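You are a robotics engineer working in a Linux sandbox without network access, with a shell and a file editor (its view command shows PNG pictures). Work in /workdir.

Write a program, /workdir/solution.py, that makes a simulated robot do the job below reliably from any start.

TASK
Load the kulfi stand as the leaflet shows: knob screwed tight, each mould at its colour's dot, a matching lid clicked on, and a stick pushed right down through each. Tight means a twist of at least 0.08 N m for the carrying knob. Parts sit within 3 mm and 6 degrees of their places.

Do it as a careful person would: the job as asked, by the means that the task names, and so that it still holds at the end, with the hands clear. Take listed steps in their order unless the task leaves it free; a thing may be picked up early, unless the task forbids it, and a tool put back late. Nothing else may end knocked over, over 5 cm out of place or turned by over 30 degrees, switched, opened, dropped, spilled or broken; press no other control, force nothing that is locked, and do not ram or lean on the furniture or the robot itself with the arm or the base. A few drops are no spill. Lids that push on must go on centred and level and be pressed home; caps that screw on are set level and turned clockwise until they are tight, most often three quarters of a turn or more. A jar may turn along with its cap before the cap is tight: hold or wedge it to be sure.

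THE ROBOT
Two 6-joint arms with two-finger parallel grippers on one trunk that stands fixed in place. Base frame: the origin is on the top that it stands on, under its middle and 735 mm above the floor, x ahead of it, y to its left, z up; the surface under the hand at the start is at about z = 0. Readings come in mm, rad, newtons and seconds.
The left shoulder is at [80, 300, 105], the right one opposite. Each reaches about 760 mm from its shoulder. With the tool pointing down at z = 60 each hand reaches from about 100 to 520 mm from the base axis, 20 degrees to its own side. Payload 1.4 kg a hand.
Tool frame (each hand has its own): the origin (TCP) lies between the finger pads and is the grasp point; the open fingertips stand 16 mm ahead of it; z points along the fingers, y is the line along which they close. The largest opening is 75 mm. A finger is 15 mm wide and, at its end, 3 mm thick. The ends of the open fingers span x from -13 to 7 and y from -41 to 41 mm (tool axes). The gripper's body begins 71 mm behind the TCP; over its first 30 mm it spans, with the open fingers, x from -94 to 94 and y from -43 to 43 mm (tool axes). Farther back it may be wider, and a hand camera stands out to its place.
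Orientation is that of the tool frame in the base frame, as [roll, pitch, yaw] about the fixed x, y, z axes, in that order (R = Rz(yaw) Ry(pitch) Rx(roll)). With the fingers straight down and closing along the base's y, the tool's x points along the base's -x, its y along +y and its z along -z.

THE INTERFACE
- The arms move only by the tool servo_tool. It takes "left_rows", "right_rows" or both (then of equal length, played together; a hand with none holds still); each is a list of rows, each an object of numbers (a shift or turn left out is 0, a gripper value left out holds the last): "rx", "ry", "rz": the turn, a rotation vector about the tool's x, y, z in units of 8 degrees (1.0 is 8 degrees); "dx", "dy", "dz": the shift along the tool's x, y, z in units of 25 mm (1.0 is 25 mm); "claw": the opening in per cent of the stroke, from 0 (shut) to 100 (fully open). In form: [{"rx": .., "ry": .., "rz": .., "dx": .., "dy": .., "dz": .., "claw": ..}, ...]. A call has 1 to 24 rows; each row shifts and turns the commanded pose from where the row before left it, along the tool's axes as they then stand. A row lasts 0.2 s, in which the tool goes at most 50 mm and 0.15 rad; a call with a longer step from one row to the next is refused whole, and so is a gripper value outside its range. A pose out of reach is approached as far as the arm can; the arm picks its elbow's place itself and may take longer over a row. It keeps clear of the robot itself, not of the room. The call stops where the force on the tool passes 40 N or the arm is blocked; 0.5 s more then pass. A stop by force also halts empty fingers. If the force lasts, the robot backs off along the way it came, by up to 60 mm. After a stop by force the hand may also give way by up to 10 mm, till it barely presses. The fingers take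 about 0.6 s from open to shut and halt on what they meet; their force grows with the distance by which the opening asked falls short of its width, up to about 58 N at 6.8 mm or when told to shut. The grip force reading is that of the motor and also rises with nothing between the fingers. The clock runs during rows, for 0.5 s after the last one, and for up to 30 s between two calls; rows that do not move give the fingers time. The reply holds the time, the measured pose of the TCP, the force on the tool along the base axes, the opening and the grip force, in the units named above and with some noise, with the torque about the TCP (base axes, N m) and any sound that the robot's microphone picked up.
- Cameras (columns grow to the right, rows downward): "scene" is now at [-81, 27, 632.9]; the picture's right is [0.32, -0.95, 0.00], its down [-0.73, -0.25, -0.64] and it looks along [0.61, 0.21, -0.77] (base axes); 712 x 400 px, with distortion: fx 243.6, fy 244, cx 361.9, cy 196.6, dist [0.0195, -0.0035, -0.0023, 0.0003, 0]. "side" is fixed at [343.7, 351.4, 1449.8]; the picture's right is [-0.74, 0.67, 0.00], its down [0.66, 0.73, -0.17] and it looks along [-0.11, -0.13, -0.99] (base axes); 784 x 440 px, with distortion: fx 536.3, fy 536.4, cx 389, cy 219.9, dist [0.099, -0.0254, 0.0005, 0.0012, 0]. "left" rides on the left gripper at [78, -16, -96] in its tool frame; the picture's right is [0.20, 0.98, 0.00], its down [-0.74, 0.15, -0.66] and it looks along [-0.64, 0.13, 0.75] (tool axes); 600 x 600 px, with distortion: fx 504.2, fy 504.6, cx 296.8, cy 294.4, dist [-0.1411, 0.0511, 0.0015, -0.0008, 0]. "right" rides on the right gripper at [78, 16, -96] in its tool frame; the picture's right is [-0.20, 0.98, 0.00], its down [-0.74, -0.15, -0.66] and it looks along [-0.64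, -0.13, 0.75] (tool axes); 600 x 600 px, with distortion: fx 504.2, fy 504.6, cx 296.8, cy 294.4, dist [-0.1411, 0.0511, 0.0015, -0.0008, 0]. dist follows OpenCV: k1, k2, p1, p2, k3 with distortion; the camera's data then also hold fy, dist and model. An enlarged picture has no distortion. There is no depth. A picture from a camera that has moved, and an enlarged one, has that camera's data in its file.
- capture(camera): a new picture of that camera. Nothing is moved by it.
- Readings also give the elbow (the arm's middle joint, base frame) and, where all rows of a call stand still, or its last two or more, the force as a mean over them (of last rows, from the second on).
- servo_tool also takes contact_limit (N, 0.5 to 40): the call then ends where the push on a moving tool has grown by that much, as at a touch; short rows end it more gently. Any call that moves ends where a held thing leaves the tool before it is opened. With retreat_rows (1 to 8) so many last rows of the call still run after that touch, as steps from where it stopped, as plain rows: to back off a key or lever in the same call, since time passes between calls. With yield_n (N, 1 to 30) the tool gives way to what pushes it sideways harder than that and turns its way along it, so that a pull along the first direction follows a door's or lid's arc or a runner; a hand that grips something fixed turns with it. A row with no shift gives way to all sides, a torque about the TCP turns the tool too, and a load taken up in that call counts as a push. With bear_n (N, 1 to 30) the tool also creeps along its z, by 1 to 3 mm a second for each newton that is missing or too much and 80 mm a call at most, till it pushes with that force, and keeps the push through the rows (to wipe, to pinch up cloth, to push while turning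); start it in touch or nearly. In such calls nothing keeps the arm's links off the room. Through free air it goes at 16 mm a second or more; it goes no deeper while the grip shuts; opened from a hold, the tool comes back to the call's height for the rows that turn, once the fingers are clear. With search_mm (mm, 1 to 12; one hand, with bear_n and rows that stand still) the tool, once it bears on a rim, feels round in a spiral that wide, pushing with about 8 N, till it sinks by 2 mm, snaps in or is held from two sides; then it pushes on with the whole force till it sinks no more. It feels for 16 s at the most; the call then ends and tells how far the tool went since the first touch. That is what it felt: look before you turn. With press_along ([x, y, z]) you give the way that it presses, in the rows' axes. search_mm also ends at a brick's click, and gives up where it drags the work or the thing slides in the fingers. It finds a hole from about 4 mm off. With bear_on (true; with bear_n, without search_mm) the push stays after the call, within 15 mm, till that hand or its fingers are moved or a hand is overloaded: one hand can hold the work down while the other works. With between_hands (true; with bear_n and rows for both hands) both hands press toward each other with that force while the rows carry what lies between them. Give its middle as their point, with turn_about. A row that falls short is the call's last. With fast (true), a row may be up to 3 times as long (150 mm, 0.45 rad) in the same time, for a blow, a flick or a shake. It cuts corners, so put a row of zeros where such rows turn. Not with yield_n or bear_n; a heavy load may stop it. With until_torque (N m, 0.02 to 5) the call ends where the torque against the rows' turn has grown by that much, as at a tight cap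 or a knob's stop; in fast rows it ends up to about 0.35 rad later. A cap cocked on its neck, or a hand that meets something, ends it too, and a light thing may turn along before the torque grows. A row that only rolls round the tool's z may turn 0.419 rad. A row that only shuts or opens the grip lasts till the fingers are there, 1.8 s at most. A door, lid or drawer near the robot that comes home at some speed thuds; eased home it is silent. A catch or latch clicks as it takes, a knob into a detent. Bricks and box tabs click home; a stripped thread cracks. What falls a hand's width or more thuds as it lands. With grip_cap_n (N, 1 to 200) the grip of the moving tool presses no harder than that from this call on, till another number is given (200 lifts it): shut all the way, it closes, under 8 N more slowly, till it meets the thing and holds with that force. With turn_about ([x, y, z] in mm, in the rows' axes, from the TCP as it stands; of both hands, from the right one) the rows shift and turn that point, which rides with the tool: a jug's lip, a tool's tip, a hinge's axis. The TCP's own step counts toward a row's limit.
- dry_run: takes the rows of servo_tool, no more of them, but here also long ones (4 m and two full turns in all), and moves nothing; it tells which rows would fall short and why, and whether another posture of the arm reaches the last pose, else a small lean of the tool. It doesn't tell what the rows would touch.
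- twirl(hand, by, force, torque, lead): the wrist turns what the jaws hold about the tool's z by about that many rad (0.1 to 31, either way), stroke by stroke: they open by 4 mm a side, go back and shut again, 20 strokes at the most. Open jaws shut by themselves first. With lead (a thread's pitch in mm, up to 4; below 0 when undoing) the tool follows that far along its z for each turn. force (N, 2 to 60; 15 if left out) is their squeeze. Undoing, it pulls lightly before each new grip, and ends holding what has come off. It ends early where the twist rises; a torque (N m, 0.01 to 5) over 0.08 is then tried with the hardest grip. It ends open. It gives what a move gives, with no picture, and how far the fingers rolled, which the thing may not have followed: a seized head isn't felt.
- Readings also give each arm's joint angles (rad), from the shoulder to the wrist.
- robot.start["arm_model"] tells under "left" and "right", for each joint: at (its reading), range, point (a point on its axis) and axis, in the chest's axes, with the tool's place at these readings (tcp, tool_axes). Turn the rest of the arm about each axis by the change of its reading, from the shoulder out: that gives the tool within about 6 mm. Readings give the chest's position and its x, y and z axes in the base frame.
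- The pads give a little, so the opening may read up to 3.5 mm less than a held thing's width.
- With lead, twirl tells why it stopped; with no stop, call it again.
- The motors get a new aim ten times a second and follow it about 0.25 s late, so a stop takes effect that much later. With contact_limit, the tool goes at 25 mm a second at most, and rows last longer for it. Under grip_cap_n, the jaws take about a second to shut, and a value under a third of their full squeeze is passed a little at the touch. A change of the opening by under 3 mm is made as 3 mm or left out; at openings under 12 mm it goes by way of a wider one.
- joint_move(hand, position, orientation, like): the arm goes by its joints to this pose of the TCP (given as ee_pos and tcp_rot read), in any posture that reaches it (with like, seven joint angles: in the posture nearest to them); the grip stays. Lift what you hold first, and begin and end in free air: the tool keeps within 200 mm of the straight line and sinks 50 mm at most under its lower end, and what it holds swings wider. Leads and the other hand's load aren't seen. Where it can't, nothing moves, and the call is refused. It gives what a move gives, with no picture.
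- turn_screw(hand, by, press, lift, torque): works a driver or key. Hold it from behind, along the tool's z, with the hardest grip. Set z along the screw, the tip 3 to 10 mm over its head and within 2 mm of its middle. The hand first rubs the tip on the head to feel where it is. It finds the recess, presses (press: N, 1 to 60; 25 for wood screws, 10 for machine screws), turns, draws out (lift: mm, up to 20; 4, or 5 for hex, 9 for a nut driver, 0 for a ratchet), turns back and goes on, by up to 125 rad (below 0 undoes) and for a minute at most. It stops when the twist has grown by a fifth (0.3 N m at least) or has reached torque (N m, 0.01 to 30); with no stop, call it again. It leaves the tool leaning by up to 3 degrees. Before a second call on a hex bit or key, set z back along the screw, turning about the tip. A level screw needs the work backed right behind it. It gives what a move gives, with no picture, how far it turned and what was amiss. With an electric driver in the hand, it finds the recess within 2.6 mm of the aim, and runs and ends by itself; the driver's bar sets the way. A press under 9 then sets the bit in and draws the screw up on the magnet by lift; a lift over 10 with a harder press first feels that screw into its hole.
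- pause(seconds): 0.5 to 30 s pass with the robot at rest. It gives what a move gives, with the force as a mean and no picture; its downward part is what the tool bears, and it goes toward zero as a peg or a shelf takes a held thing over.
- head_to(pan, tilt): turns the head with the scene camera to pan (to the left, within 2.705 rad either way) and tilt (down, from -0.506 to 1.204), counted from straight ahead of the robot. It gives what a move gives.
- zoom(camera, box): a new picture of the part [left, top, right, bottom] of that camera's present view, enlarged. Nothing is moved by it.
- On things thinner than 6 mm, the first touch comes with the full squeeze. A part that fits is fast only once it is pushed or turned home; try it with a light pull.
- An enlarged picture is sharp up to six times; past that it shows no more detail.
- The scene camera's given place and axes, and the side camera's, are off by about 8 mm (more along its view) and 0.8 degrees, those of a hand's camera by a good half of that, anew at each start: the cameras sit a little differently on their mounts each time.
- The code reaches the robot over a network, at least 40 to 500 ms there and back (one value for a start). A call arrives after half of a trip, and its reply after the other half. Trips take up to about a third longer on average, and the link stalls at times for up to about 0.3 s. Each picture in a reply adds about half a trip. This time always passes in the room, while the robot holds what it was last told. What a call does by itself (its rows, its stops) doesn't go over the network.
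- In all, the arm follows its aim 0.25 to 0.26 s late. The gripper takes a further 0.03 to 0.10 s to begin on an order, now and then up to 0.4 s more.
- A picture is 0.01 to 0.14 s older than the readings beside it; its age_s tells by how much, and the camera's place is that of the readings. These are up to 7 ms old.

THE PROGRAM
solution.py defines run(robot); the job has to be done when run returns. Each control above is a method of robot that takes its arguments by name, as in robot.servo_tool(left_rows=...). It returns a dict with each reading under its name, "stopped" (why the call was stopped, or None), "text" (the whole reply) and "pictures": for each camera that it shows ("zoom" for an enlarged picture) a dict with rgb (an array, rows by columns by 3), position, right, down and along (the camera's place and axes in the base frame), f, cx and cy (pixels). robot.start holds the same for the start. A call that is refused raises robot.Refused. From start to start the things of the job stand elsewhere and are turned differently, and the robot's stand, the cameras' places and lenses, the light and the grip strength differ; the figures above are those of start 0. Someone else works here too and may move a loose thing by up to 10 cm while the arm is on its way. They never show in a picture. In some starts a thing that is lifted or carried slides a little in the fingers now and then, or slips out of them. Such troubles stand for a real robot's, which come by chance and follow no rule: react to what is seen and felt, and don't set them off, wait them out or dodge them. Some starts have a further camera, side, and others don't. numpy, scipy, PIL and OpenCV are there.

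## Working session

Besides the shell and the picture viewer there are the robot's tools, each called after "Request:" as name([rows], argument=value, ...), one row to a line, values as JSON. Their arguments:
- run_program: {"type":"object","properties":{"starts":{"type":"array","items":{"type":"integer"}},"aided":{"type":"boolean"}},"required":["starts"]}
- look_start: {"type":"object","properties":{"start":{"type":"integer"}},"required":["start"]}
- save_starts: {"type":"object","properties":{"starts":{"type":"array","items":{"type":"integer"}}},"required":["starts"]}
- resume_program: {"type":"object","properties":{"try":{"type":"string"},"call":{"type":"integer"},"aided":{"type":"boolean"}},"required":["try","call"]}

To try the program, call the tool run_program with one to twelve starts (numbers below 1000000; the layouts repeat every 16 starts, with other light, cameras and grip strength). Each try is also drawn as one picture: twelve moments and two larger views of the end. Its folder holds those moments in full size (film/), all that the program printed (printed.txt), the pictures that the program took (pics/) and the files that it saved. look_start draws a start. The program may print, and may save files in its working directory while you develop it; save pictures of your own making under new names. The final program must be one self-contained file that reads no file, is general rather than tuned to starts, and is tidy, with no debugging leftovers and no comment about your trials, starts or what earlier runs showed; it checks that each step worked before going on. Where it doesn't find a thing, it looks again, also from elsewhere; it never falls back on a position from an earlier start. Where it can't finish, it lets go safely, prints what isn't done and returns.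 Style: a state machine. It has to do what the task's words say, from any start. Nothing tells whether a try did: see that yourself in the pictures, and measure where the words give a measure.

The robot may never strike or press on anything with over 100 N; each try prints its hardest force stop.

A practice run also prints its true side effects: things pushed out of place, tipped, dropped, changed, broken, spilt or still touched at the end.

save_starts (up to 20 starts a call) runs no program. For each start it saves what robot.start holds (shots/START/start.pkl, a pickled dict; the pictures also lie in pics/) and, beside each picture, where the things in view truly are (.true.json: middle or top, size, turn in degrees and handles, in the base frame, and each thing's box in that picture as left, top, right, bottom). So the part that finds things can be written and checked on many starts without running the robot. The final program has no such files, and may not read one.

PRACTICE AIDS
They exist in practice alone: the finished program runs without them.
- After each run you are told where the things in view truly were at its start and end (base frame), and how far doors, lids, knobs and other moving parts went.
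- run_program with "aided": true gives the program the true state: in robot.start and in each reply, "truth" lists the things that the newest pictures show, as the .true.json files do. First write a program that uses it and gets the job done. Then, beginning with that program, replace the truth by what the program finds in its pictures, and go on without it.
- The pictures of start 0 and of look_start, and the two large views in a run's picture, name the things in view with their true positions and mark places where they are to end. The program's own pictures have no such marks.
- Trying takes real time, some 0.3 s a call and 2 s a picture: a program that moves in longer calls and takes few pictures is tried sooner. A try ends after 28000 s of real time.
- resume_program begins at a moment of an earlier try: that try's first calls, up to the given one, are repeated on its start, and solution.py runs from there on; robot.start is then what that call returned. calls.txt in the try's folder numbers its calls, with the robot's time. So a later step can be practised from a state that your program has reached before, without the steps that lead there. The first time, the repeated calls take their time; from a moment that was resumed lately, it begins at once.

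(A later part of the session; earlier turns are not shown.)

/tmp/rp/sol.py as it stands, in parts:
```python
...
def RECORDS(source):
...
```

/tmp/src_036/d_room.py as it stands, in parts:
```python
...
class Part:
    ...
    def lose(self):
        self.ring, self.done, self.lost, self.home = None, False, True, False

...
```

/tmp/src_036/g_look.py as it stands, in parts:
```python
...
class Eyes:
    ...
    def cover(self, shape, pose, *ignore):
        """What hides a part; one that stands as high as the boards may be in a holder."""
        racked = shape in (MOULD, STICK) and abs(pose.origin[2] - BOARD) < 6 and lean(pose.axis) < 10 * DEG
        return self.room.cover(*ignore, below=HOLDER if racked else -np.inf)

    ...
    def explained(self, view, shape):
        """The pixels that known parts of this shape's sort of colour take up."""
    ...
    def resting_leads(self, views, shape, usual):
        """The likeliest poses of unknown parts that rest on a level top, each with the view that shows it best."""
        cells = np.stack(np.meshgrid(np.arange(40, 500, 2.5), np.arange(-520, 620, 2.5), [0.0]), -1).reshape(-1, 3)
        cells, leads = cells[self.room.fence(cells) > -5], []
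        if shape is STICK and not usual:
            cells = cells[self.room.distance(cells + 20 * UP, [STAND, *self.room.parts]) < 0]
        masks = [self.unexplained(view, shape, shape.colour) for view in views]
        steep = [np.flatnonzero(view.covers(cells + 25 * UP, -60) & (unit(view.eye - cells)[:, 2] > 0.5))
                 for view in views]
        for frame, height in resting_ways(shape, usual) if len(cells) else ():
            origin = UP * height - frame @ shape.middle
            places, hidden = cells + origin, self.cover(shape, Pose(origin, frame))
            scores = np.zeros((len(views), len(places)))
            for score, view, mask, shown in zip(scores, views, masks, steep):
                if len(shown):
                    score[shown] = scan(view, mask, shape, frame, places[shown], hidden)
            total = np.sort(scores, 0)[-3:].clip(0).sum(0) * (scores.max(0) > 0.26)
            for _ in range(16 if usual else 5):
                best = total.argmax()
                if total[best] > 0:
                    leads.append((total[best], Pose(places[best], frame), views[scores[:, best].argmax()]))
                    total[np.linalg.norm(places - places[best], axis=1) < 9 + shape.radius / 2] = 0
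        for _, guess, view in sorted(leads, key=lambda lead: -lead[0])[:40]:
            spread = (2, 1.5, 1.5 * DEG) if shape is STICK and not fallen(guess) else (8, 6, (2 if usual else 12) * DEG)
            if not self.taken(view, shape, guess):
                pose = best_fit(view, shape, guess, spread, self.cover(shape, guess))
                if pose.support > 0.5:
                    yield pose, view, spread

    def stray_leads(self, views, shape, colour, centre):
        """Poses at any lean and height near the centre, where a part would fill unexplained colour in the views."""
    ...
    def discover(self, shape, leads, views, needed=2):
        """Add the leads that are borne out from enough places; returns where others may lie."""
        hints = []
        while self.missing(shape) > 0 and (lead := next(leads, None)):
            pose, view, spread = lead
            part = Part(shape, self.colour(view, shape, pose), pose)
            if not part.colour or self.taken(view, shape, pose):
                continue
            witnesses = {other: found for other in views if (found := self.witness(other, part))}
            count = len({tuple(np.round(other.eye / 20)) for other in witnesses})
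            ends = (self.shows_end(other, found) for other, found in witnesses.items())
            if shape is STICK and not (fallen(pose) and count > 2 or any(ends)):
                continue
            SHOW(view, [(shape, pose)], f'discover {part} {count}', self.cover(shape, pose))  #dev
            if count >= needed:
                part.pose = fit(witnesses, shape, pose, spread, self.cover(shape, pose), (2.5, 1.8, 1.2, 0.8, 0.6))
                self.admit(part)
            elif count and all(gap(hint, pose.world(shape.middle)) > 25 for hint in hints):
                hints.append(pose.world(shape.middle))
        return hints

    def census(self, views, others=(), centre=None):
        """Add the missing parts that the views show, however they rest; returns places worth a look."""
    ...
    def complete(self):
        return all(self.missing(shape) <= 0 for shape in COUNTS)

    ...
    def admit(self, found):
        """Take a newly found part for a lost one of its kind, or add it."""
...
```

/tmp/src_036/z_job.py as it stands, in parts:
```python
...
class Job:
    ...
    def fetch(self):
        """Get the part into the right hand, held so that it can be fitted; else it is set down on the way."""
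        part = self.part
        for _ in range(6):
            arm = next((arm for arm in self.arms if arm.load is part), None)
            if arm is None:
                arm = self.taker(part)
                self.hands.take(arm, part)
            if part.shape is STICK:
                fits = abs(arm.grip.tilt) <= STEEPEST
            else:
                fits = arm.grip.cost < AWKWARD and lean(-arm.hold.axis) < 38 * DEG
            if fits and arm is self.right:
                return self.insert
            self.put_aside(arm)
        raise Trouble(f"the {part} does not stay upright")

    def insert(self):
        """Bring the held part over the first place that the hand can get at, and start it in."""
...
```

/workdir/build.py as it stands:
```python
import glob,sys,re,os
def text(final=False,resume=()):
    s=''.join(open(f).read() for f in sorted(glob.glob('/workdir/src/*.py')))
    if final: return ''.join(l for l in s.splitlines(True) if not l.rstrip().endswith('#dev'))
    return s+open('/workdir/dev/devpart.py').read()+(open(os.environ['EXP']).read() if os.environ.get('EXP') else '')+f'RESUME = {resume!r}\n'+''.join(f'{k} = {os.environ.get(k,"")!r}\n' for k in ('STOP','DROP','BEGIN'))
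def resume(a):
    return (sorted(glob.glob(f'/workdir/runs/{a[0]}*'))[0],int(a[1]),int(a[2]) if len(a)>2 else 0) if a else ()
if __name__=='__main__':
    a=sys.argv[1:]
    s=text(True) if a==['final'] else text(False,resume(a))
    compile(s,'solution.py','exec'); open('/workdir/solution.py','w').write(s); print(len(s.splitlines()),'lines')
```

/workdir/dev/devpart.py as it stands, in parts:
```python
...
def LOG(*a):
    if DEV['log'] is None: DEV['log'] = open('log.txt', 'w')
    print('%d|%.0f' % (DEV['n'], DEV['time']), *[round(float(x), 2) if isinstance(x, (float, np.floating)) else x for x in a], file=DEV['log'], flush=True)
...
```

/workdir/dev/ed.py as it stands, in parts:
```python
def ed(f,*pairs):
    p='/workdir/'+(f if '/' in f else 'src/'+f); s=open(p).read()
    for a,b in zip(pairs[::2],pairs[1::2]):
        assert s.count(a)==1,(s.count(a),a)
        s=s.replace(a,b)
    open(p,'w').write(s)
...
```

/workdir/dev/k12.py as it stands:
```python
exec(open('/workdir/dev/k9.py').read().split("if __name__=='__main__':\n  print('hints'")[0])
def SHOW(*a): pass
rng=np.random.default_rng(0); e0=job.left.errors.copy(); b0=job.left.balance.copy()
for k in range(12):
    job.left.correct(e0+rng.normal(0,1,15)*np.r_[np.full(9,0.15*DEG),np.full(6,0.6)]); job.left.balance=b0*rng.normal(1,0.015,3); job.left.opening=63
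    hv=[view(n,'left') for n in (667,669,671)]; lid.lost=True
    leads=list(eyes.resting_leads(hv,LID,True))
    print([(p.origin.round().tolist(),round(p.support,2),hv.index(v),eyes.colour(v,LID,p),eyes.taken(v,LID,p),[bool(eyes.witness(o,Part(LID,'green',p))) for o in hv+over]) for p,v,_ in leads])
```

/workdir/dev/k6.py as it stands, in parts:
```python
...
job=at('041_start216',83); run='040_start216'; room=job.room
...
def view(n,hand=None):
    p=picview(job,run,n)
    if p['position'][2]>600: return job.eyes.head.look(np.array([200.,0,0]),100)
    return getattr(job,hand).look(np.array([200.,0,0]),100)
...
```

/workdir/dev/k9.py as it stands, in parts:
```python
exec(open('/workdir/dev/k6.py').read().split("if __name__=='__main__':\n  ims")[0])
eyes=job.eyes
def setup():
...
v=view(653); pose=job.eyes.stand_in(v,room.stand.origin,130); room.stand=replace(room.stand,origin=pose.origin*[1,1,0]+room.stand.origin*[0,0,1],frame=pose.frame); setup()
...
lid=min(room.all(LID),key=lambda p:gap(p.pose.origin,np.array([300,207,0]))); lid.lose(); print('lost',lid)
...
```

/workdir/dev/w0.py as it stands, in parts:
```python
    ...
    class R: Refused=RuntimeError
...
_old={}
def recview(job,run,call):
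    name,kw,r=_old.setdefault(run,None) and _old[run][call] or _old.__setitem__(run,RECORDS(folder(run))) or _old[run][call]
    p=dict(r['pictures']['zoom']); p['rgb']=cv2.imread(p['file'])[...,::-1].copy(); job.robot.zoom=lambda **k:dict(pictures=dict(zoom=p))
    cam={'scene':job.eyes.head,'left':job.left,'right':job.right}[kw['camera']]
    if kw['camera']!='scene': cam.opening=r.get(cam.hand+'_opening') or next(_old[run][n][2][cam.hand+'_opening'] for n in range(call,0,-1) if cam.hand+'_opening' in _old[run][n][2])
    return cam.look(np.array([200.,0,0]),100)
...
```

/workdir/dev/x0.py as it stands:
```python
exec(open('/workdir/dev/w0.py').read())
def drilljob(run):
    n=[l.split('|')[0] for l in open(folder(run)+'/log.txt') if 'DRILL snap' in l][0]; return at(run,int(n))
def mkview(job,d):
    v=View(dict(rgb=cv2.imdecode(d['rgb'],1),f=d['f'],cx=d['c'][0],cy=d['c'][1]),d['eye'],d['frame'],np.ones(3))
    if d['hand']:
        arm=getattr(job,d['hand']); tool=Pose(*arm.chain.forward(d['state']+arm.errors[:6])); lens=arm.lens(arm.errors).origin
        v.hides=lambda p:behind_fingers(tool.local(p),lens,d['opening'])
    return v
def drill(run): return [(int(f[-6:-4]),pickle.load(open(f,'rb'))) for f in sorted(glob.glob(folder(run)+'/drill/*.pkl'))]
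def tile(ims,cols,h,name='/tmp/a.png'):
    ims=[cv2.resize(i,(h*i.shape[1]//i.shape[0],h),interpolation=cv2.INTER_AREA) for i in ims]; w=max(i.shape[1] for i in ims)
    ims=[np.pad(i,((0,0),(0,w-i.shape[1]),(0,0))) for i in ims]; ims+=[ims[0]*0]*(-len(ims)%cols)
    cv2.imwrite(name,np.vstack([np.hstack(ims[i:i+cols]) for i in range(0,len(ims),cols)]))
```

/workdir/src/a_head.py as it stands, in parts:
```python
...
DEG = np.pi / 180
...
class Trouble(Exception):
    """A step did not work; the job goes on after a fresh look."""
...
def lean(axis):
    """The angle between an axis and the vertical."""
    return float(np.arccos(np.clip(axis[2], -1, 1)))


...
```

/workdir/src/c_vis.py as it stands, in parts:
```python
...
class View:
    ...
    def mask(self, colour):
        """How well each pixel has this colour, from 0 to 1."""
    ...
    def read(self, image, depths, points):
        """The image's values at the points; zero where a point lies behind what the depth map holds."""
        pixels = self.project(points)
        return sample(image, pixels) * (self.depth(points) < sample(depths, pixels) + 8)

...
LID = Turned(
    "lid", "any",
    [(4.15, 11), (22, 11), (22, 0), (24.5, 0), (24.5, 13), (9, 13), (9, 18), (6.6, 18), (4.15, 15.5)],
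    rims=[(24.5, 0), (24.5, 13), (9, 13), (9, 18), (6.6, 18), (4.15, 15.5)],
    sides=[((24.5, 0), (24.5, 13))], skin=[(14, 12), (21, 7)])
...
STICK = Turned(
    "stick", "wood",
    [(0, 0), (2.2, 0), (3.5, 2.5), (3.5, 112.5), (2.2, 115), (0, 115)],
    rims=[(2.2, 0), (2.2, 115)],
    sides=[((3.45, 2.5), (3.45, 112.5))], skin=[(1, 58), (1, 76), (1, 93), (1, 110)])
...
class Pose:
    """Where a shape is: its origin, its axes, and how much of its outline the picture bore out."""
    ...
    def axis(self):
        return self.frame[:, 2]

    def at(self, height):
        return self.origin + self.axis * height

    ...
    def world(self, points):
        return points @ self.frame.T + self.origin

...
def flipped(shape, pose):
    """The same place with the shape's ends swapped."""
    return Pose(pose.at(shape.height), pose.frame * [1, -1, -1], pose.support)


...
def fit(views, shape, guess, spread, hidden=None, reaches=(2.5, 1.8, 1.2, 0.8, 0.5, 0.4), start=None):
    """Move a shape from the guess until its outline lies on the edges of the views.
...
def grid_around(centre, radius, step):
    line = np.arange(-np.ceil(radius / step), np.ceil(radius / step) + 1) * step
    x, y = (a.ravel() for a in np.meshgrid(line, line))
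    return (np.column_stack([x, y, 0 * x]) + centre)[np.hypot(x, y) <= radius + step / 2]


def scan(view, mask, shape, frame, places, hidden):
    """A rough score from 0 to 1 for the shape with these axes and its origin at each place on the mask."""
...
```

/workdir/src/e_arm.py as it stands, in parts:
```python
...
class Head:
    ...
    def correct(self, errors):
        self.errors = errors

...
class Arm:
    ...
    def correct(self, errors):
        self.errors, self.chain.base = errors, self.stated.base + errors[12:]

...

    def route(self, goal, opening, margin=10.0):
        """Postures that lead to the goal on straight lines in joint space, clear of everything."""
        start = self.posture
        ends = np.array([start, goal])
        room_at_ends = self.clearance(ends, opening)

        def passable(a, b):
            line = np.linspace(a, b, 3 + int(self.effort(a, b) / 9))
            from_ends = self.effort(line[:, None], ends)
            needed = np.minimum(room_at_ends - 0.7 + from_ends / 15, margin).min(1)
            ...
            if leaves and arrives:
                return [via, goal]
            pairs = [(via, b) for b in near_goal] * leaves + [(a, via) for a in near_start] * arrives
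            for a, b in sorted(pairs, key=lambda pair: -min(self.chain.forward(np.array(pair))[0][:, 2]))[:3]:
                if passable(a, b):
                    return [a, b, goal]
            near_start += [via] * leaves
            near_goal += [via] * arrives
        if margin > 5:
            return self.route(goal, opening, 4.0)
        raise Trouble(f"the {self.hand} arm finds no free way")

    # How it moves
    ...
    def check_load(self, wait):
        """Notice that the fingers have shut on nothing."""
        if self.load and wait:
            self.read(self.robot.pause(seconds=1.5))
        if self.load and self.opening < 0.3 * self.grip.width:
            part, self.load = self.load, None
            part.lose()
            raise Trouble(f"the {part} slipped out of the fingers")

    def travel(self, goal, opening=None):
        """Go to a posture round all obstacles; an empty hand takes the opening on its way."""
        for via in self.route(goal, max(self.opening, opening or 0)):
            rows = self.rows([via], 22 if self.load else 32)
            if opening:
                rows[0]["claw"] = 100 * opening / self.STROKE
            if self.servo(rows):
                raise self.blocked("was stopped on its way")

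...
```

```bash
cd /workdir; cat > dev/k13.py <<'EOF'
exec(open('/workdir/dev/k9.py').read().split("if __name__=='__main__':\n  print('hints'")[0])
def SHOW(*a): pass
_bf=best_fit
def best_fit(view,shape,guess,*a,**k):
    p=_bf(view,shape,guess,*a,**k); print('    fit',hv.index(view),guess.origin.round(1),'->',p.origin.round(1),round(p.support,2)); return p
rng=np.random.default_rng(0); e0=job.left.errors.copy(); b0=job.left.balance.copy()
for k in range(8):
    job.left.correct(e0+rng.normal(0,1,15)*np.r_[np.full(9,0.15*DEG),np.full(6,0.6)]); job.left.balance=b0*rng.normal(1,0.015,3); job.left.opening=63
    hv=[view(n,'left') for n in (667,669,671)]; lid.lost=True
    if k in(3,4,7): print(k); leads=list(eyes.resting_leads(hv,LID,True))
tile([np.dstack([v.mask('any')*120,v.mask('full any')*255,eyes.explained(v,LID)*255]).astype(np.uint8) for v in hv],3,450)
EOF
python3 dev/k13.py | tail -22; sed -n '/^def best_fit/,/^def flipped/p' src/c_vis.py; sed -n '/^def scan/,/^def [a-rt-z]/p' src/c_vis.py
```

```text
green lid [368. 241.  11.] 0
green lid [296. 210.  12.] 0
orange lid [367. 325.  11.] 0
pink lid [288. 324.  13.] 0
orange lid [171. 258.  13.] 26
pink lid [168. 337.  12.] 24
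lost green lid
3
    fit 0 [285. 265.  12.] -> [284.6 263.   10.8] 0.34
    fit 2 [297.5 267.5   0. ] -> [290.7 263.9  12.1] 0.9
4
    fit 1 [292.5 267.5   0. ] -> [290.3 268.3   2. ] 0.29
    fit 1 [282.5 265.   12. ] -> [280.7 266.5  14.4] 0.29
7
    fit 0 [292.5 262.5   0. ] -> [289.3 261.5   0.9] 0.31
    fit 1 [285. 265.  12.] -> [281.3 265.9  18.2] 0.31
def best_fit(view, shape, guess, spread, hidden=None, enough=0.85):
    """A fit that starts afresh from places near by while it may have caught neighbouring edges."""
    starts = [Pose(guess.origin, guess.frame @ turn(UP * spin)) for spin in shape.spins]
    best = max((fit([view], shape, start, spread, hidden) for start in starts), key=lambda p: p.support)
    outward = best.world(shape.middle) - view.eye
    for nudge in (view.frame[:, 1] * 1.4, outward * 0.04, view.frame[:, 0] * 1.4):
        for origin in (best.origin + nudge, best.origin - nudge):
            if 0.25 < best.support < enough:
                other = fit([view], shape, guess, spread, hidden, (1.2, 0.8, 0.6, 0.4), Pose(origin, best.frame))
                best = max(best, other, key=lambda p: p.support)
    return best


def match_tip(view, pose, pinch, hidden, touched):
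    """Slide a held stick, or swing it about the pinch, until its tip lies at the first step in colour along it.

    The two look much alike, but a stick slides only downward and swings only where it has touched something.
    """
    lengths, (x, y, height) = np.arange(-40, 45, 0.25), pose.local(view.eye)
    line, across = pose.at(-lengths[:, None]), unit(np.cross(pose.axis, pose.origin - view.eye))
    colours = sample(view.tones(), view.project(line[:, None] + across * np.c_[-1:1:5j])).mean(1)
    shown = view.shows(line)
    steps = np.linalg.norm(colours[6:] - colours[:-6], axis=1) * shown[6:] * shown[:-6]
    first = np.argmax(steps > 24)
    extra = lengths[first + 3 + steps[first:first + 6].argmax()] - 2.2 * abs(height) / np.hypot(x, y)
    if steps[first] <= 24 or abs(extra) < 0.7 or -12 < extra < 0 and hidden(pose.origin[None], view.eye)[0]:
        return pose
    options = []
    for share in np.linspace(0, 1, 5):
        slid = Pose(pose.at(-extra * share), pose.frame)
        tip = view.eye + (pose.at(-extra) - view.eye) * (height + extra * share) / (height + extra)
        guess = turned(slid, pinch, swing(unit(slid.origin - pinch), unit(tip - pinch)))
        found = fit([view], STICK, guess, (0.4, 0.4, 0.5 * DEG), hidden, (0.8, 0.5, 0.4))
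        options.append((found.support - 0.05 * abs(share - (extra > (10 if touched else 2))), found))
    return max(options, key=lambda option: option[0])[1]


def grid_around(centre, radius, step):
    line = np.arange(-np.ceil(radius / step), np.ceil(radius / step) + 1) * step
    x, y = (a.ravel() for a in np.meshgrid(line, line))
    return (np.column_stack([x, y, 0 * x]) + centre)[np.hypot(x, y) <= radius + step / 2]


def scan(view, mask, shape, frame, places, hidden):
    """A rough score from 0 to 1 for the shape with these axes and its origin at each place on the mask."""
    scores = np.zeros(len(places))
    skin = shape.skin @ frame.T
    likely = np.flatnonzero(sample(mask, view.project(places[:, None] + skin[::5])).max(1) > 0.3)
    likely = likely[sample(mask, view.project(places[likely, None] + skin)).mean(1) > 0.4]
    tiles = np.unique((places[likely, :2] - places[:, :2].min(0)) // 40, axis=0, return_inverse=True)[1]
    for tile in np.unique(tiles):
        members = likely[tiles.ravel() == tile]
        middle = Pose(places[members].mean(0), frame)
        points, tangents = visible_outline(view, shape, middle, hidden)
        if len(points) < 30:
            continue
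        shifted = points + (places[members] - middle.origin)[:, None]
        evidence = view.rough_edges(shifted, view.normals(points, tangents), 1.2)
        scores[members] = evidence.sum(1) / (len(points) + 20)
    return scores


def find_stand(view, centre, radius):
    """The stand's pose from its coloured dots, or None."""
    places = grid_around(np.array([centre[0], centre[1], DECK]), radius, 4.0)
    best, guess = 0.0, None
    for yaw in np.arange(0, np.pi, 8 * DEG):
        frame = turn(UP * yaw)
        score = np.zeros(len(places))
        for dot, colour in zip(STAND.dots @ frame.T, STAND.COLOURS):
            score += view.paint(colour, places[:, None] + dot + circle(5, 0, 3)[0]).mean(1)
            score -= view.paint(colour, places[:, None] + dot * [[0.3], [1.6]]).mean(1)
        if score.max() > best:
            best, guess = score.max(), Pose(places[score.argmax()], frame)
    if best < 2.2:
        return None
    pose = fit([view], STAND, guess, (30, 30, 8 * DEG, 8 * DEG), reaches=(5, 4, 3, 2.5, 2, 1.5, 1, 0.7, 0.5, 0.4))
    return pose if pose.support > 0.4 else None


def scan(view, mask, shape, frame, places, hidden):
    """A rough score from 0 to 1 for the shape with these axes and its origin at each place on the mask."""
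    scores = np.zeros(len(places))
    skin = shape.skin @ frame.T
    likely = np.flatnonzero(sample(mask, view.project(places[:, None] + skin[::5])).max(1) > 0.3)
    likely = likely[sample(mask, view.project(places[likely, None] + skin)).mean(1) > 0.4]
    tiles = np.unique((places[likely, :2] - places[:, :2].min(0)) // 40, axis=0, return_inverse=True)[1]
    for tile in np.unique(tiles):
        members = likely[tiles.ravel() == tile]
        middle = Pose(places[members].mean(0), frame)
        points, tangents = visible_outline(view, shape, middle, hidden)
        if len(points) < 30:
            continue
        shifted = points + (places[members] - middle.origin)[:, None]
        evidence = view.rough_edges(shifted, view.normals(points, tangents), 1.2)
        scores[members] = evidence.sum(1) / (len(points) + 20)
    return scores


def find_stand(view, centre, radius):
```

View /tmp/a.png

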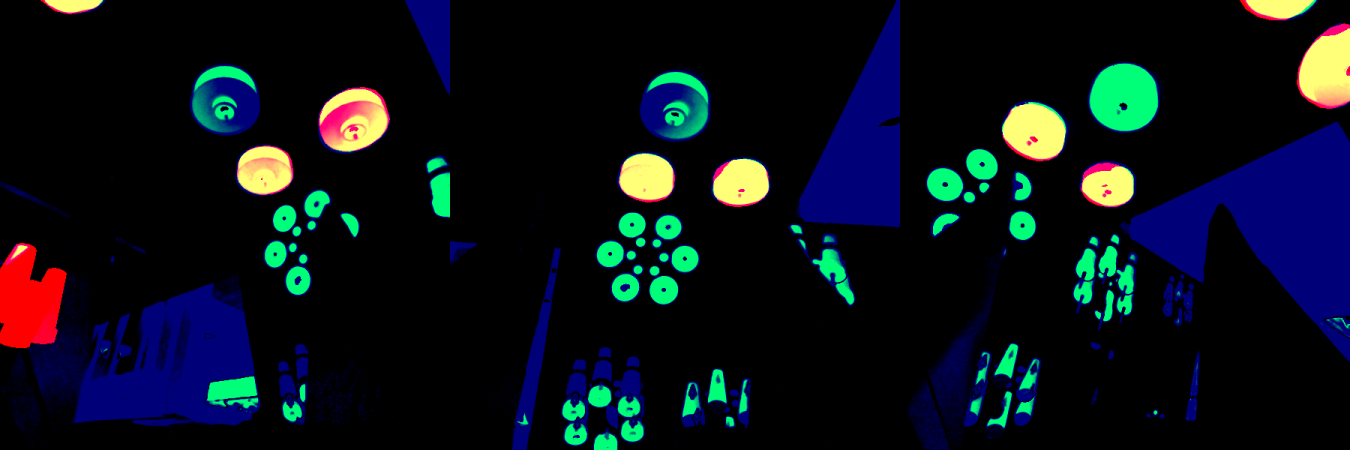

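```bash
cd /workdir; sed -n '8,45p' src/z_job.py; sed -n '/def choose/,/def fetch/p' src/z_job.py; sed -n '/def plan_rest/,/def set_down/p' src/h_hand.py; grep -n "def lose" -A6 src/*.py; sed -n '/^def fit(/,/^def best_fit/p' src/c_vis.py
```

```text
class Job:
    """The state machine. Each state is a method that returns the next state, or None at the end."""

    PATIENCE = 24       # troubles after which the job is given up

    def __init__(self, robot):
        self.robot, self.room = robot, Room()
        self.left, self.right = self.arms = [Arm(robot, hand, self.room) for hand in ("left", "right")]
        self.left.other, self.right.other = self.right, self.left
        self.eyes = Eyes(robot, self.room, self.arms)
        self.hands = Hands(self.room, self.eyes)
        self.album, self.hints = [], []
        self.part = self.ring = None        # what is being fitted, and where
        self.calibrated, self.checks, self.troubles = False, 0, 0

    def run(self):
        state = self.survey
        state = RESTORE(self, DEV['snap'])  #dev
        while state:
            SNAP(self, state.__name__)  #dev
            LOG('STATE', state.__name__)  #dev
            if state.__name__ in STOP.split(): return  #dev
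            try:
                state = state()
            except Exception as trouble:
                if not isinstance(trouble, Trouble): LOG('ERROR', traceback.format_exc())  #dev
                print(f"{state.__name__}: {trouble}")
                LOG('TROUBLE', trouble)  #dev
                self.troubles += 1
                if self.part:
                    self.part.setbacks += 1
                if self.troubles < self.PATIENCE and state != self.finish:
                    state = self.recover if self.calibrated else self.survey
                else:
                    state = self.finish if self.troubles < self.PATIENCE + 3 else self.report

    # Helpers

    def choose(self):
        """Go on with the first step of the leaflet that is not done."""
        self.part = None
        for shape, work in ((KNOB, self.screw), (MOULD, self.seat), (LID, self.click), (STICK, self.push)):
            rings = self.open_rings(shape)
            parts = sorted(self.room.all(shape), key=lambda part: gap(part.pose.origin, self.right.chain.base))
            options = [part for ring in rings for part in parts if self.suits(part, ring)]
            if options:
                self.part = min(options, key=self.urgency)
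                self.ring = self.part.ring
                for arm in self.arms:
                    if arm.load not in (None, self.part):
                        self.put_aside(arm)
                return self.fetch if self.ring is None else work
            if rings:
                raise Trouble(f"a {shape.name} is missing")
        self.checks += 1
        return self.check if self.checks < 3 else self.finish

    def fetch(self):
    def plan_rest(self, arm, place):
        """How best to put the held part on the table: upright if the hold allows, else for a better grip."""
        part, shape = arm.load, arm.load.shape
        for tilt in {KNOB: (0, 72, 180), MOULD: (0, 83.5), LID: (0, 25, 88, 180), STICK: (90,)}[shape]:
            best = 1500, None, None
            for azimuth in np.arange(0, 360, 30 if tilt % 180 else 360) * DEG:
                frame = turn(heading(azimuth) * tilt * DEG)
                way = Pose(place - frame @ shape.middle, frame)
                way = way.raised(-way.world(np.vstack([shape.hull, shape.points]))[:, 2].min())
                cost, posture = self.plan_bring(arm, way, 20, [])
                if tilt > 45 and cost < best[0]:
                    cost += min(self.plan_grip(taker, part, way, best[0] - cost)[0] for taker in {arm, self.right})
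                best = min(best, (cost, way, posture), key=lambda plan: plan[0])
            if best[1]:
                LOG('plan_rest', tilt, best[0])  #dev
                return best[1:]
        return None, None

    def set_down(self, arm, place):
src/d_room.py:14:    def lose(self):
src/d_room.py-15-        self.ring, self.done, self.lost, self.home = None, False, True, False
src/d_room.py-16-
src/d_room.py-17-    def __str__(self):
src/d_room.py-18-        return f"{self.colour} {self.shape.name}" if self.colour in FLAVOURS else self.shape.name
src/d_room.py-19-
src/d_room.py-20-
def fit(views, shape, guess, spread, hidden=None, reaches=(2.5, 1.8, 1.2, 0.8, 0.5, 0.4), start=None):
    """Move a shape from the guess until its outline lies on the edges of the views.

    spread tells how far the guess is trusted: level and upward in mm, the lean and perhaps the yaw in rad.
    hidden(points, eye) tells which points other things cover.
    """
    trust = np.diag(1 / np.array([*spread, 1.0])[[0, 0, 1, 2, 2, 3]] ** 2)
    pose = start or guess
    moved = np.r_[pose.world(shape.middle) - guess.world(shape.middle), np.cross(guess.axis, pose.axis)]
    for reach in reaches:
        pivot, columns = pose.world(shape.middle), []
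        for view in views:
            points, tangents = visible_outline(view, shape, pose, hidden)
            if len(points) < 12:
                continue
            pixels, normals = view.project(points), view.normals(points, tangents)
            scale = view.focal / view.depth(points)
            offsets, weights = view.nearest_edges(pixels, normals, np.maximum(reach * scale, 1.2))
            inward = -(normals * (pixels - view.centre)).sum(1) / view.focal
            slopes = np.column_stack([normals, inward]) @ view.frame.T
            columns.append((np.hstack([slopes, np.cross(points - pivot, slopes)]),
                            offsets / scale, weights, np.maximum(0.3, 1 / scale)))
        if not columns:
            return Pose(guess.origin, guess.frame, 0.0)
        slopes, offsets, weights, tolerance = (np.concatenate(part) for part in zip(*columns))
        step = np.zeros(6)
        for _ in range(4):
            misses = (offsets - slopes @ step) / np.maximum(reach / 2, tolerance / 2)
            weighted = slopes.T * (weights / (1 + misses ** 2) / (2 * tolerance) ** 2)
            step = np.linalg.solve(weighted @ slopes + trust, weighted @ offsets - trust @ moved)
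        moved += step
        rotation = turn(step[3:])
        support = np.mean(weights * (np.abs(offsets - slopes @ step) < tolerance))
        pose = Pose(pivot + step[:3] + rotation @ (pose.origin - pivot), rotation @ pose.frame, support)
    return pose


def best_fit(view, shape, guess, spread, hidden=None, enough=0.85):
```

```bash
cd /workdir; grep -n "\.route(" src/*.py dev/devpart.py; python3 - <<'EOF'
import sys; sys.path.insert(0,'dev')
from ed import ed
ed('src/e_arm.py','''    def route(self, goal, opening, margin=10.0):
        """Postures that lead to the goal on straight lines in joint space, clear of everything."""''',
'''    def route(self, goal, opening, margin):
        """Postures that lead to the goal on straight lines in joint space, margin mm clear of everything, or None."""''',
'''        if margin > 5:
            return self.route(goal, opening, 4.0)
        raise Trouble(f"the {self.hand} arm finds no free way")
''','''        return None
''',
'''        """Go to a posture round all obstacles; an empty hand takes the opening on its way."""
        for via in self.route(goal, max(self.opening, opening or 0)):
            rows = self.rows([via], 22 if self.load else 32)
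''','''        """Go to a posture round all obstacles, slowly if they are near; an empty hand takes the opening on its way."""
        for margin, step in ((20, 22 if self.load else 32), (10, 16), (4, 12)):
            if vias := self.route(goal, max(self.opening, opening or 0), margin):
                break
        else:
            raise Trouble(f"the {self.hand} arm finds no free way")
        LOG('route', margin, len(vias))  #dev
        for via in vias:
            rows = self.rows([via], step)
''')
ed('src/g_look.py','''                pose = best_fit(view, shape, guess, spread, self.cover(shape, guess))
                if pose.support > 0.5:
''','''                hidden = self.cover(shape, guess)
                pose = best_fit(view, shape, guess, spread, hidden)
                if pose.support <= 0.5 and shape is not STICK:      # glare may have drawn the lead aside
                    places = grid_around(guess.origin, 12, 2.0)
                    scores = scan(view, view.mask(shape.colour), shape, guess.frame, places, hidden)
                    pose = best_fit(view, shape, Pose(places[scores.argmax()], guess.frame), spread, hidden)
                if pose.support > 0.5:
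''','''                part.pose = fit(witnesses, shape, pose, spread, self.cover(shape, pose), (2.5, 1.8, 1.2, 0.8, 0.6))
                self.admit(part)
''','''                hidden, reaches = self.cover(shape, pose), (2.5, 1.8, 1.2, 0.8, 0.6)
                part.pose = pose = fit(witnesses, shape, pose, spread, hidden, reaches)
                if shape is LID and pose.axis[2] < 0:       # its skirt looks alike either way up: look for its boss
                    twin = Pose(pose.at(LID_SKIRT), flipped(LID, pose).frame)
                    twin = fit(witnesses, LID, twin, spread, hidden, reaches)
                    part.pose = twin if twin.support > 0.8 * pose.support else pose
                    LOG('twin', twin.support, pose.support)  #dev
                self.admit(part)
''')
ed('src/z_job.py','''        raise Trouble(f"the {part} does not stay upright")''','''        part.lose()
        raise Trouble(f"the {part} does not stay upright")''')
EOF
sed -n 18,42p src/a_head.py
```

```text
src/e_arm.py:232:            return self.route(goal, opening, 4.0)
src/e_arm.py:290:        for via in self.route(goal, max(self.opening, opening or 0)):
dev/devpart.py:63:                vias = arm.route(arm.postures(goal, tool_frame(np.arctan2(*(goal - arm.chain.base)[1::-1]), (0 if part.shape is KNOB else 26) * DEG))[0], arm.opening)
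DEG = np.pi / 180
FLAVOURS = ["pink", "green", "orange"]
# Hue and its leeway in degrees, the least saturation and the least brightness.
TINTS = {"pink": (335, 34, 0.09, 0.1), "green": (108, 46, 0.08, 0.1), "orange": (29, 21, 0.22, 0.1),
         "full pink": (338, 24, 0.38, 0.25), "full green": (106, 28, 0.36, 0.15), "full orange": (25, 14, 0.62, 0.33),
         "wood": (34, 18, 0.22, 0.2), "table": (210, 30, 0.06, 0.1)}
GREY = np.array([1.02, 1.0, 0.96])      # the boards' colour, by which the cameras are balanced

BOARD = 12.0            # top of the two boards
HOLDER = 42.0           # top of the mould rack and of the stick block
DECK = 63.0             # the stand's plate with the dots and rings
POST_TOP = 141.8        # end of the stand's threaded stud
KNOB_SEAT = 130.6       # shoulder that the knob is screwed down on
MOULD_SEAT = 18.0       # foot of a mould in the stand
LID_SEAT = 80.0         # a lid's lower edge over the foot of its mould
STICK_SEAT = 25.5       # a stick's lower end over the foot of its mould
DOT_CIRCLE = 29.0
RING_CIRCLE = 66.0
POST = 6                # the knob's place, numbered after the six rings


class Trouble(Exception):
    """A step did not work; the job goes on after a fresh look."""
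```

```bash
cd /workdir; python3 - <<'EOF'
import sys; sys.path.insert(0,'dev')
from ed import ed
ed('src/a_head.py','''STICK_SEAT = 25.5 ''','''LID_SKIRT = 13.0        # height of a lid without its boss
STICK_SEAT = 25.5 ''')
ed('dev/devpart.py','* DEG))[0], arm.opening)','* DEG))[0], arm.opening, 4)')
EOF
python3 dev/k12.py | tail -12 | cut -c1-150; cat > dev/k14.py <<'EOF'
exec(open('/workdir/dev/k9.py').read().split("if __name__=='__main__':\n  print('hints'")[0])
def LOG(*a):
    if a[0]=='twin': print(a)
eyes.discover(LID,eyes.stray_leads(hv+over,LID,'green',np.array([290,263,22.])),hv+over); print(lid.lost,lid.pose.origin,lid.pose.axis)
EOF
python3 dev/k14.py | tail -3; ls dev/*.py | tr '\n' ' '; cat dev/v5.py | head -40; ls cache | head -30
```

```text
[([288.0, 263.0, 10.0], 0.91, 1, 'green', False, [True, True, True, False, False, True, True]), ([288.0, 263.0, 11.0], 0.92, 1, 'green', False, [True,
[([289.0, 264.0, 11.0], 0.89, 2, 'green', False, [True, True, True, False, False, True, True]), ([288.0, 262.0, 11.0], 0.92, 1, 'green', False, [True,
[([288.0, 265.0, 10.0], 0.9, 2, 'green', False, [True, True, True, False, False, True, True]), ([288.0, 264.0, 10.0], 0.92, 1, 'green', False, [True, 
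[([290.0, 261.0, 12.0], 0.91, 0, 'green', False, [True, True, True, False, False, True, True]), ([291.0, 264.0, 12.0], 0.9, 2, 'green', False, [True, 
[([290.0, 265.0, 12.0], 0.92, 1, 'green', False, [True, True, True, False, False, True, True]), ([289.0, 265.0, 12.0], 0.92, 1, 'green', False, [True,
[([292.0, 262.0, 12.0], 0.91, 1, 'green', False, [True, True, True, False, False, True, True]), ([292.0, 262.0, 11.0], 0.92, 1, 'green', False, [True,
[([290.0, 262.0, 12.0], 0.93, 1, 'green', False, [True, True, True, False, False, True, True]), ([291.0, 262.0, 11.0], 0.92, 1, 'green', False, [True,
[([291.0, 263.0, 11.0], 0.9, 0, 'green', False, [True, True, True, False, False, True, True]), ([289.0, 264.0, 12.0], 0.92, 1, 'green', False, [True, 
[([292.0, 261.0, 14.0], 0.9, 0, 'green', False, [True, True, True, False, False, True, True]), ([293.0, 262.0, 14.0], 0.91, 1, 'green', False, [True, 
[([288.0, 264.0, 9.0], 0.92, 1, 'green', False, [True, True, True, False, False, True, True]), ([289.0, 264.0, 9.0], 0.92, 1, 'green', False, [True, T
[([291.0, 262.0, 13.0], 0.92, 1, 'green', False, [True, True, True, False, False, True, True]), ([291.0, 264.0, 13.0], 0.89, 2, 'green', False, [True,
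[([292.0, 263.0, 11.0], 0.91, 2, 'green', False, [True, True, True, False, False, True, True]), ([291.0, 262.0, 11.0], 0.92, 1, 'green', False, [True,
    discover green lid 4 [289.7 263.   26.4] 179 0.85
('twin', 0.8218506462453573, 0.8466747275565434)
False [289.5  263.13  13.36] [ 0.01 -0.01  1.  ]
dev/a1.py dev/a2.py dev/a3.py dev/a4.py dev/a5.py dev/a6.py dev/a7.py dev/a8.py dev/a9.py dev/at.py dev/b1.py dev/b2.py dev/base0.py dev/c1.py dev/devpart.py dev/devpart_old.py dev/ed.py dev/exp1.py dev/exp2.py dev/g1.py dev/g2.py dev/g3.py dev/g4.py dev/g5.py dev/g6.py dev/g7.py dev/g8.py dev/k1.py dev/k10.py dev/k11.py dev/k12.py dev/k13.py dev/k14.py dev/k2.py dev/k3.py dev/k4.py dev/k5.py dev/k6.py dev/k7.py dev/k8.py dev/k9.py dev/kin0.py dev/lib.py dev/mont.py dev/s1.py dev/s2.py dev/s3.py dev/t1.py dev/t2.py dev/t3.py dev/t4.py dev/t5.py dev/t6.py dev/t7.py dev/t8.py dev/t9.py dev/u1.py dev/u1b.py dev/u2.py dev/u3.py dev/u4.py dev/u5.py dev/u6.py dev/v1.py dev/v2.py dev/v3.py dev/v4.py dev/v5.py dev/v6.py dev/v7.py dev/views.py dev/vis0.py dev/w0.py dev/w1.py dev/w2.py dev/w3.py dev/w4.py dev/x0.py dev/x1.py dev/x2.py dev/x3.py dev/x4.py dev/y1.py dev/y2.py dev/y3.py dev/y4.py dev/z1.py dev/z2.py dev/z3.py dev/z4.py dev/z5.py dev/z6.py exec(open('/workdir/dev/v2.py').read())
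verbose=os.environ.get('V')
def SHOW(view,items,text,hidden=None,guess=None):
    sh,po=items[0]
    if verbose and 'discover' in text: print('   see',text,'view',views.index(view),'sup %.2f'%po.support,po.world(sh.middle),'axis',po.axis)
for run in sys.argv[1:] or RUNS:
    room,eyes,views,T=load(run); n=len(room.parts); t0=time.process_time()
    hints=eyes.census(views)
    print(run,'cpu %.0f'%(time.process_time()-t0),'missing',{s.name:eyes.missing(s) for s in COUNTS if eyes.missing(s)},'hints',[h.round() for h in hints])
    for p in room.parts[n:]:
        c=p.pose.world(p.shape.middle); t=min(T,key=lambda t:np.linalg.norm(c-t['centre']))
        if p.shape is not STICK or lean(p.pose.axis)>0.05 or np.linalg.norm(c-t['centre'])>20: print('   ',p,c,'lean %.0f'%(lean(p.pose.axis)/DEG),'sup %.2f'%p.pose.support,(t['name'],c-t['centre'],t.get('tilt')) if np.linalg.norm(c-t['centre'])<30 else '')
017_start0.pkl
017_start1.pkl
017_start10.pkl
017_start13.pkl
017_start14.pkl
017_start3.pkl
017_start5.pkl
017_start8.pkl
018_start2_210.pkl
018_start9_402.pkl
022_start11_found.pkl
022_start6_found.pkl
dry.pkl
held
```

```bash
cd /workdir; cat > dev/k15.py <<'EOF'
exec(open('/workdir/dev/x0.py').read())
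import time
rng=np.random.default_rng(0)
for d in sorted(glob.glob('/workdir/runs/03[0-9]_*'))[int(sys.argv[1])::2]:
    if not os.path.exists(d+'/log.txt'): continue
    run=os.path.basename(d); st=[(int(l.split('|')[0]),l.split()[2]) for l in open(d+'/log.txt') if ' STATE ' in l]
    for (n,s),(m,s2) in zip(st,st[1:]):
        if s!='search' or n<120 or not os.path.exists(f'{d}/snaps/{n}.pkl'): continue
        _old.clear(); R=RECORDS(d); zs=[k for k in range(n+1,m+1) if R[k][0]=='zoom']; res=[]; t0=time.process_time()
        for k in range(3):
            job=at(run,n); eyes=job.eyes; lost=[p for p in job.room.parts if p.lost]
            if not lost: break
            for arm in job.arms:
                if k: arm.correct(arm.errors+rng.normal(0,1,15)*np.r_[np.full(9,0.15*DEG),np.full(6,0.6)]); arm.balance=arm.balance*rng.normal(1,0.015,3)
            over=[recview(job,run,z) for z in zs[:4]]; hints=job.hints[:3]+eyes.census(over)[:3]+[p.pose.world(p.shape.middle) for p in lost]
            rest=zs[4:]
            while rest and not eyes.complete():
                vs=[recview(job,run,z) for z in rest[:3]]; rest=rest[3:]
                eyes.census(vs,over,hints[0])
            res.append([('LOST' if p.lost else (*p.pose.world(p.shape.middle).round().astype(int).tolist(),round(lean(p.pose.axis)/DEG))) for p in lost])
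        if res: print(run,n,[str(p) for p in lost],len(zs),res,'%.0fs'%(time.process_time()-t0),flush=True)
EOF
(timeout 560 python3 dev/k15.py 0 > /tmp/k15a.txt 2>&1 &  timeout 560 python3 dev/k15.py 1 > /tmp/k15b.txt 2>&1; wait); cat /tmp/k15a.txt /tmp/k15b.txt | cut -c1-170
```

```text
030_start69 312 ['orange mould'] 7 [[(181, 369, 59, 2)], [(179, 368, 58, 3)], [(180, 369, 57, 2)]] 17s
030_start69 478 ['green mould'] 7 [[(227, -10, 47, 0)], [(228, -10, 48, 0)], [(226, -8, 47, 1)]] 18s
030_start69 848 ['orange lid'] 7 [[(330, 257, 21, 1)], [(332, 255, 22, 1)], [(330, 256, 22, 1)]] 8s
031_start81 633 ['orange lid'] 7 [[(235, 271, 23, 1)], [(232, 272, 23, 2)], [(234, 273, 24, 1)]] 10s
032_start101 451 ['green mould'] 7 [[(164, 22, 49, 1)], [(164, 21, 49, 1)], [(165, 24, 46, 1)]] 14s
032_start96 409 ['orange mould'] 7 [[(209, 508, 58, 1)], [(210, 508, 55, 2)], [(207, 508, 58, 2)]] 15s
032_start99 311 ['orange mould'] 7 [[(204, 374, 59, 3)], [(204, 374, 57, 3)], [(208, 375, 60, 2)]] 13s
034_start112 783 ['orange lid'] 7 [[(194, 122, 10, 1)], [(196, 125, 11, 1)], [(194, 125, 9, 1)]] 19s
034_start116 359 ['green mould'] 7 [[(371, 330, 55, 1)], [(371, 331, 55, 1)], [(371, 330, 55, 1)]] 23s
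034_start116 652 ['orange lid'] 7 [[(104, 109, 13, 1)], [(104, 109, 13, 1)], [(103, 112, 13, 1)]] 15s
034_start125 584 ['pink lid'] 7 [[(168, 33, 12, 1)], [(169, 35, 16, 2)], [(171, 33, 11, 2)]] 7s
039_start155 651 ['green lid'] 7 [[(221, 222, 22, 1)], [(221, 221, 22, 1)], [(219, 222, 22, 1)]] 14s
039_start157 728 ['green lid'] 7 [[(265, 197, 22, 0)], [(262, 197, 24, 0)], [(266, 198, 20, 1)]] 19s
039_start159 664 ['green lid'] 7 [[(215, 225, 23, 1)], [(214, 225, 24, 2)], [(216, 223, 24, 1)]] 17s
030_start67 761 ['orange lid'] 10 [[(95, -26, 11, 1)], [(94, -29, 10, 1)], [(98, -28, 12, 1)]] 24s
031_start80 523 ['pink mould'] 7 [[(159, 76, 48, 1)], [(159, 76, 48, 1)], [(158, 76, 47, 0)]] 16s
031_start82 292 ['pink mould'] 7 [[(155, 30, 48, 1)], [(154, 29, 45, 1)], [(158, 32, 48, 0)]] 16s
031_start93 628 ['orange lid'] 7 [[(225, 220, 23, 0)], [(223, 222, 22, 1)], [(224, 222, 24, 2)]] 9s
032_start102 1287 ['stick'] 10 [['LOST'], ['LOST'], ['LOST']] 96s
```

```bash
cd /workdir; python3 build.py; awk 'length>120' solution.py | grep -v "#dev" | head -3
```

```text
2542 lines
    print('%d|%.0f' % (DEV['n'], DEV['time']), *[round(float(x), 2) if isinstance(x, (float, np.floating)) else x for x in a], file=DEV['log'], flush=True)
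    LOG('see', text, 'sup', po.support, po.origin, 'lean', lean(po.axis) / DEG, *(('d', po.world(sh.middle) - guess.world(sh.middle)) if guess else ()))
```

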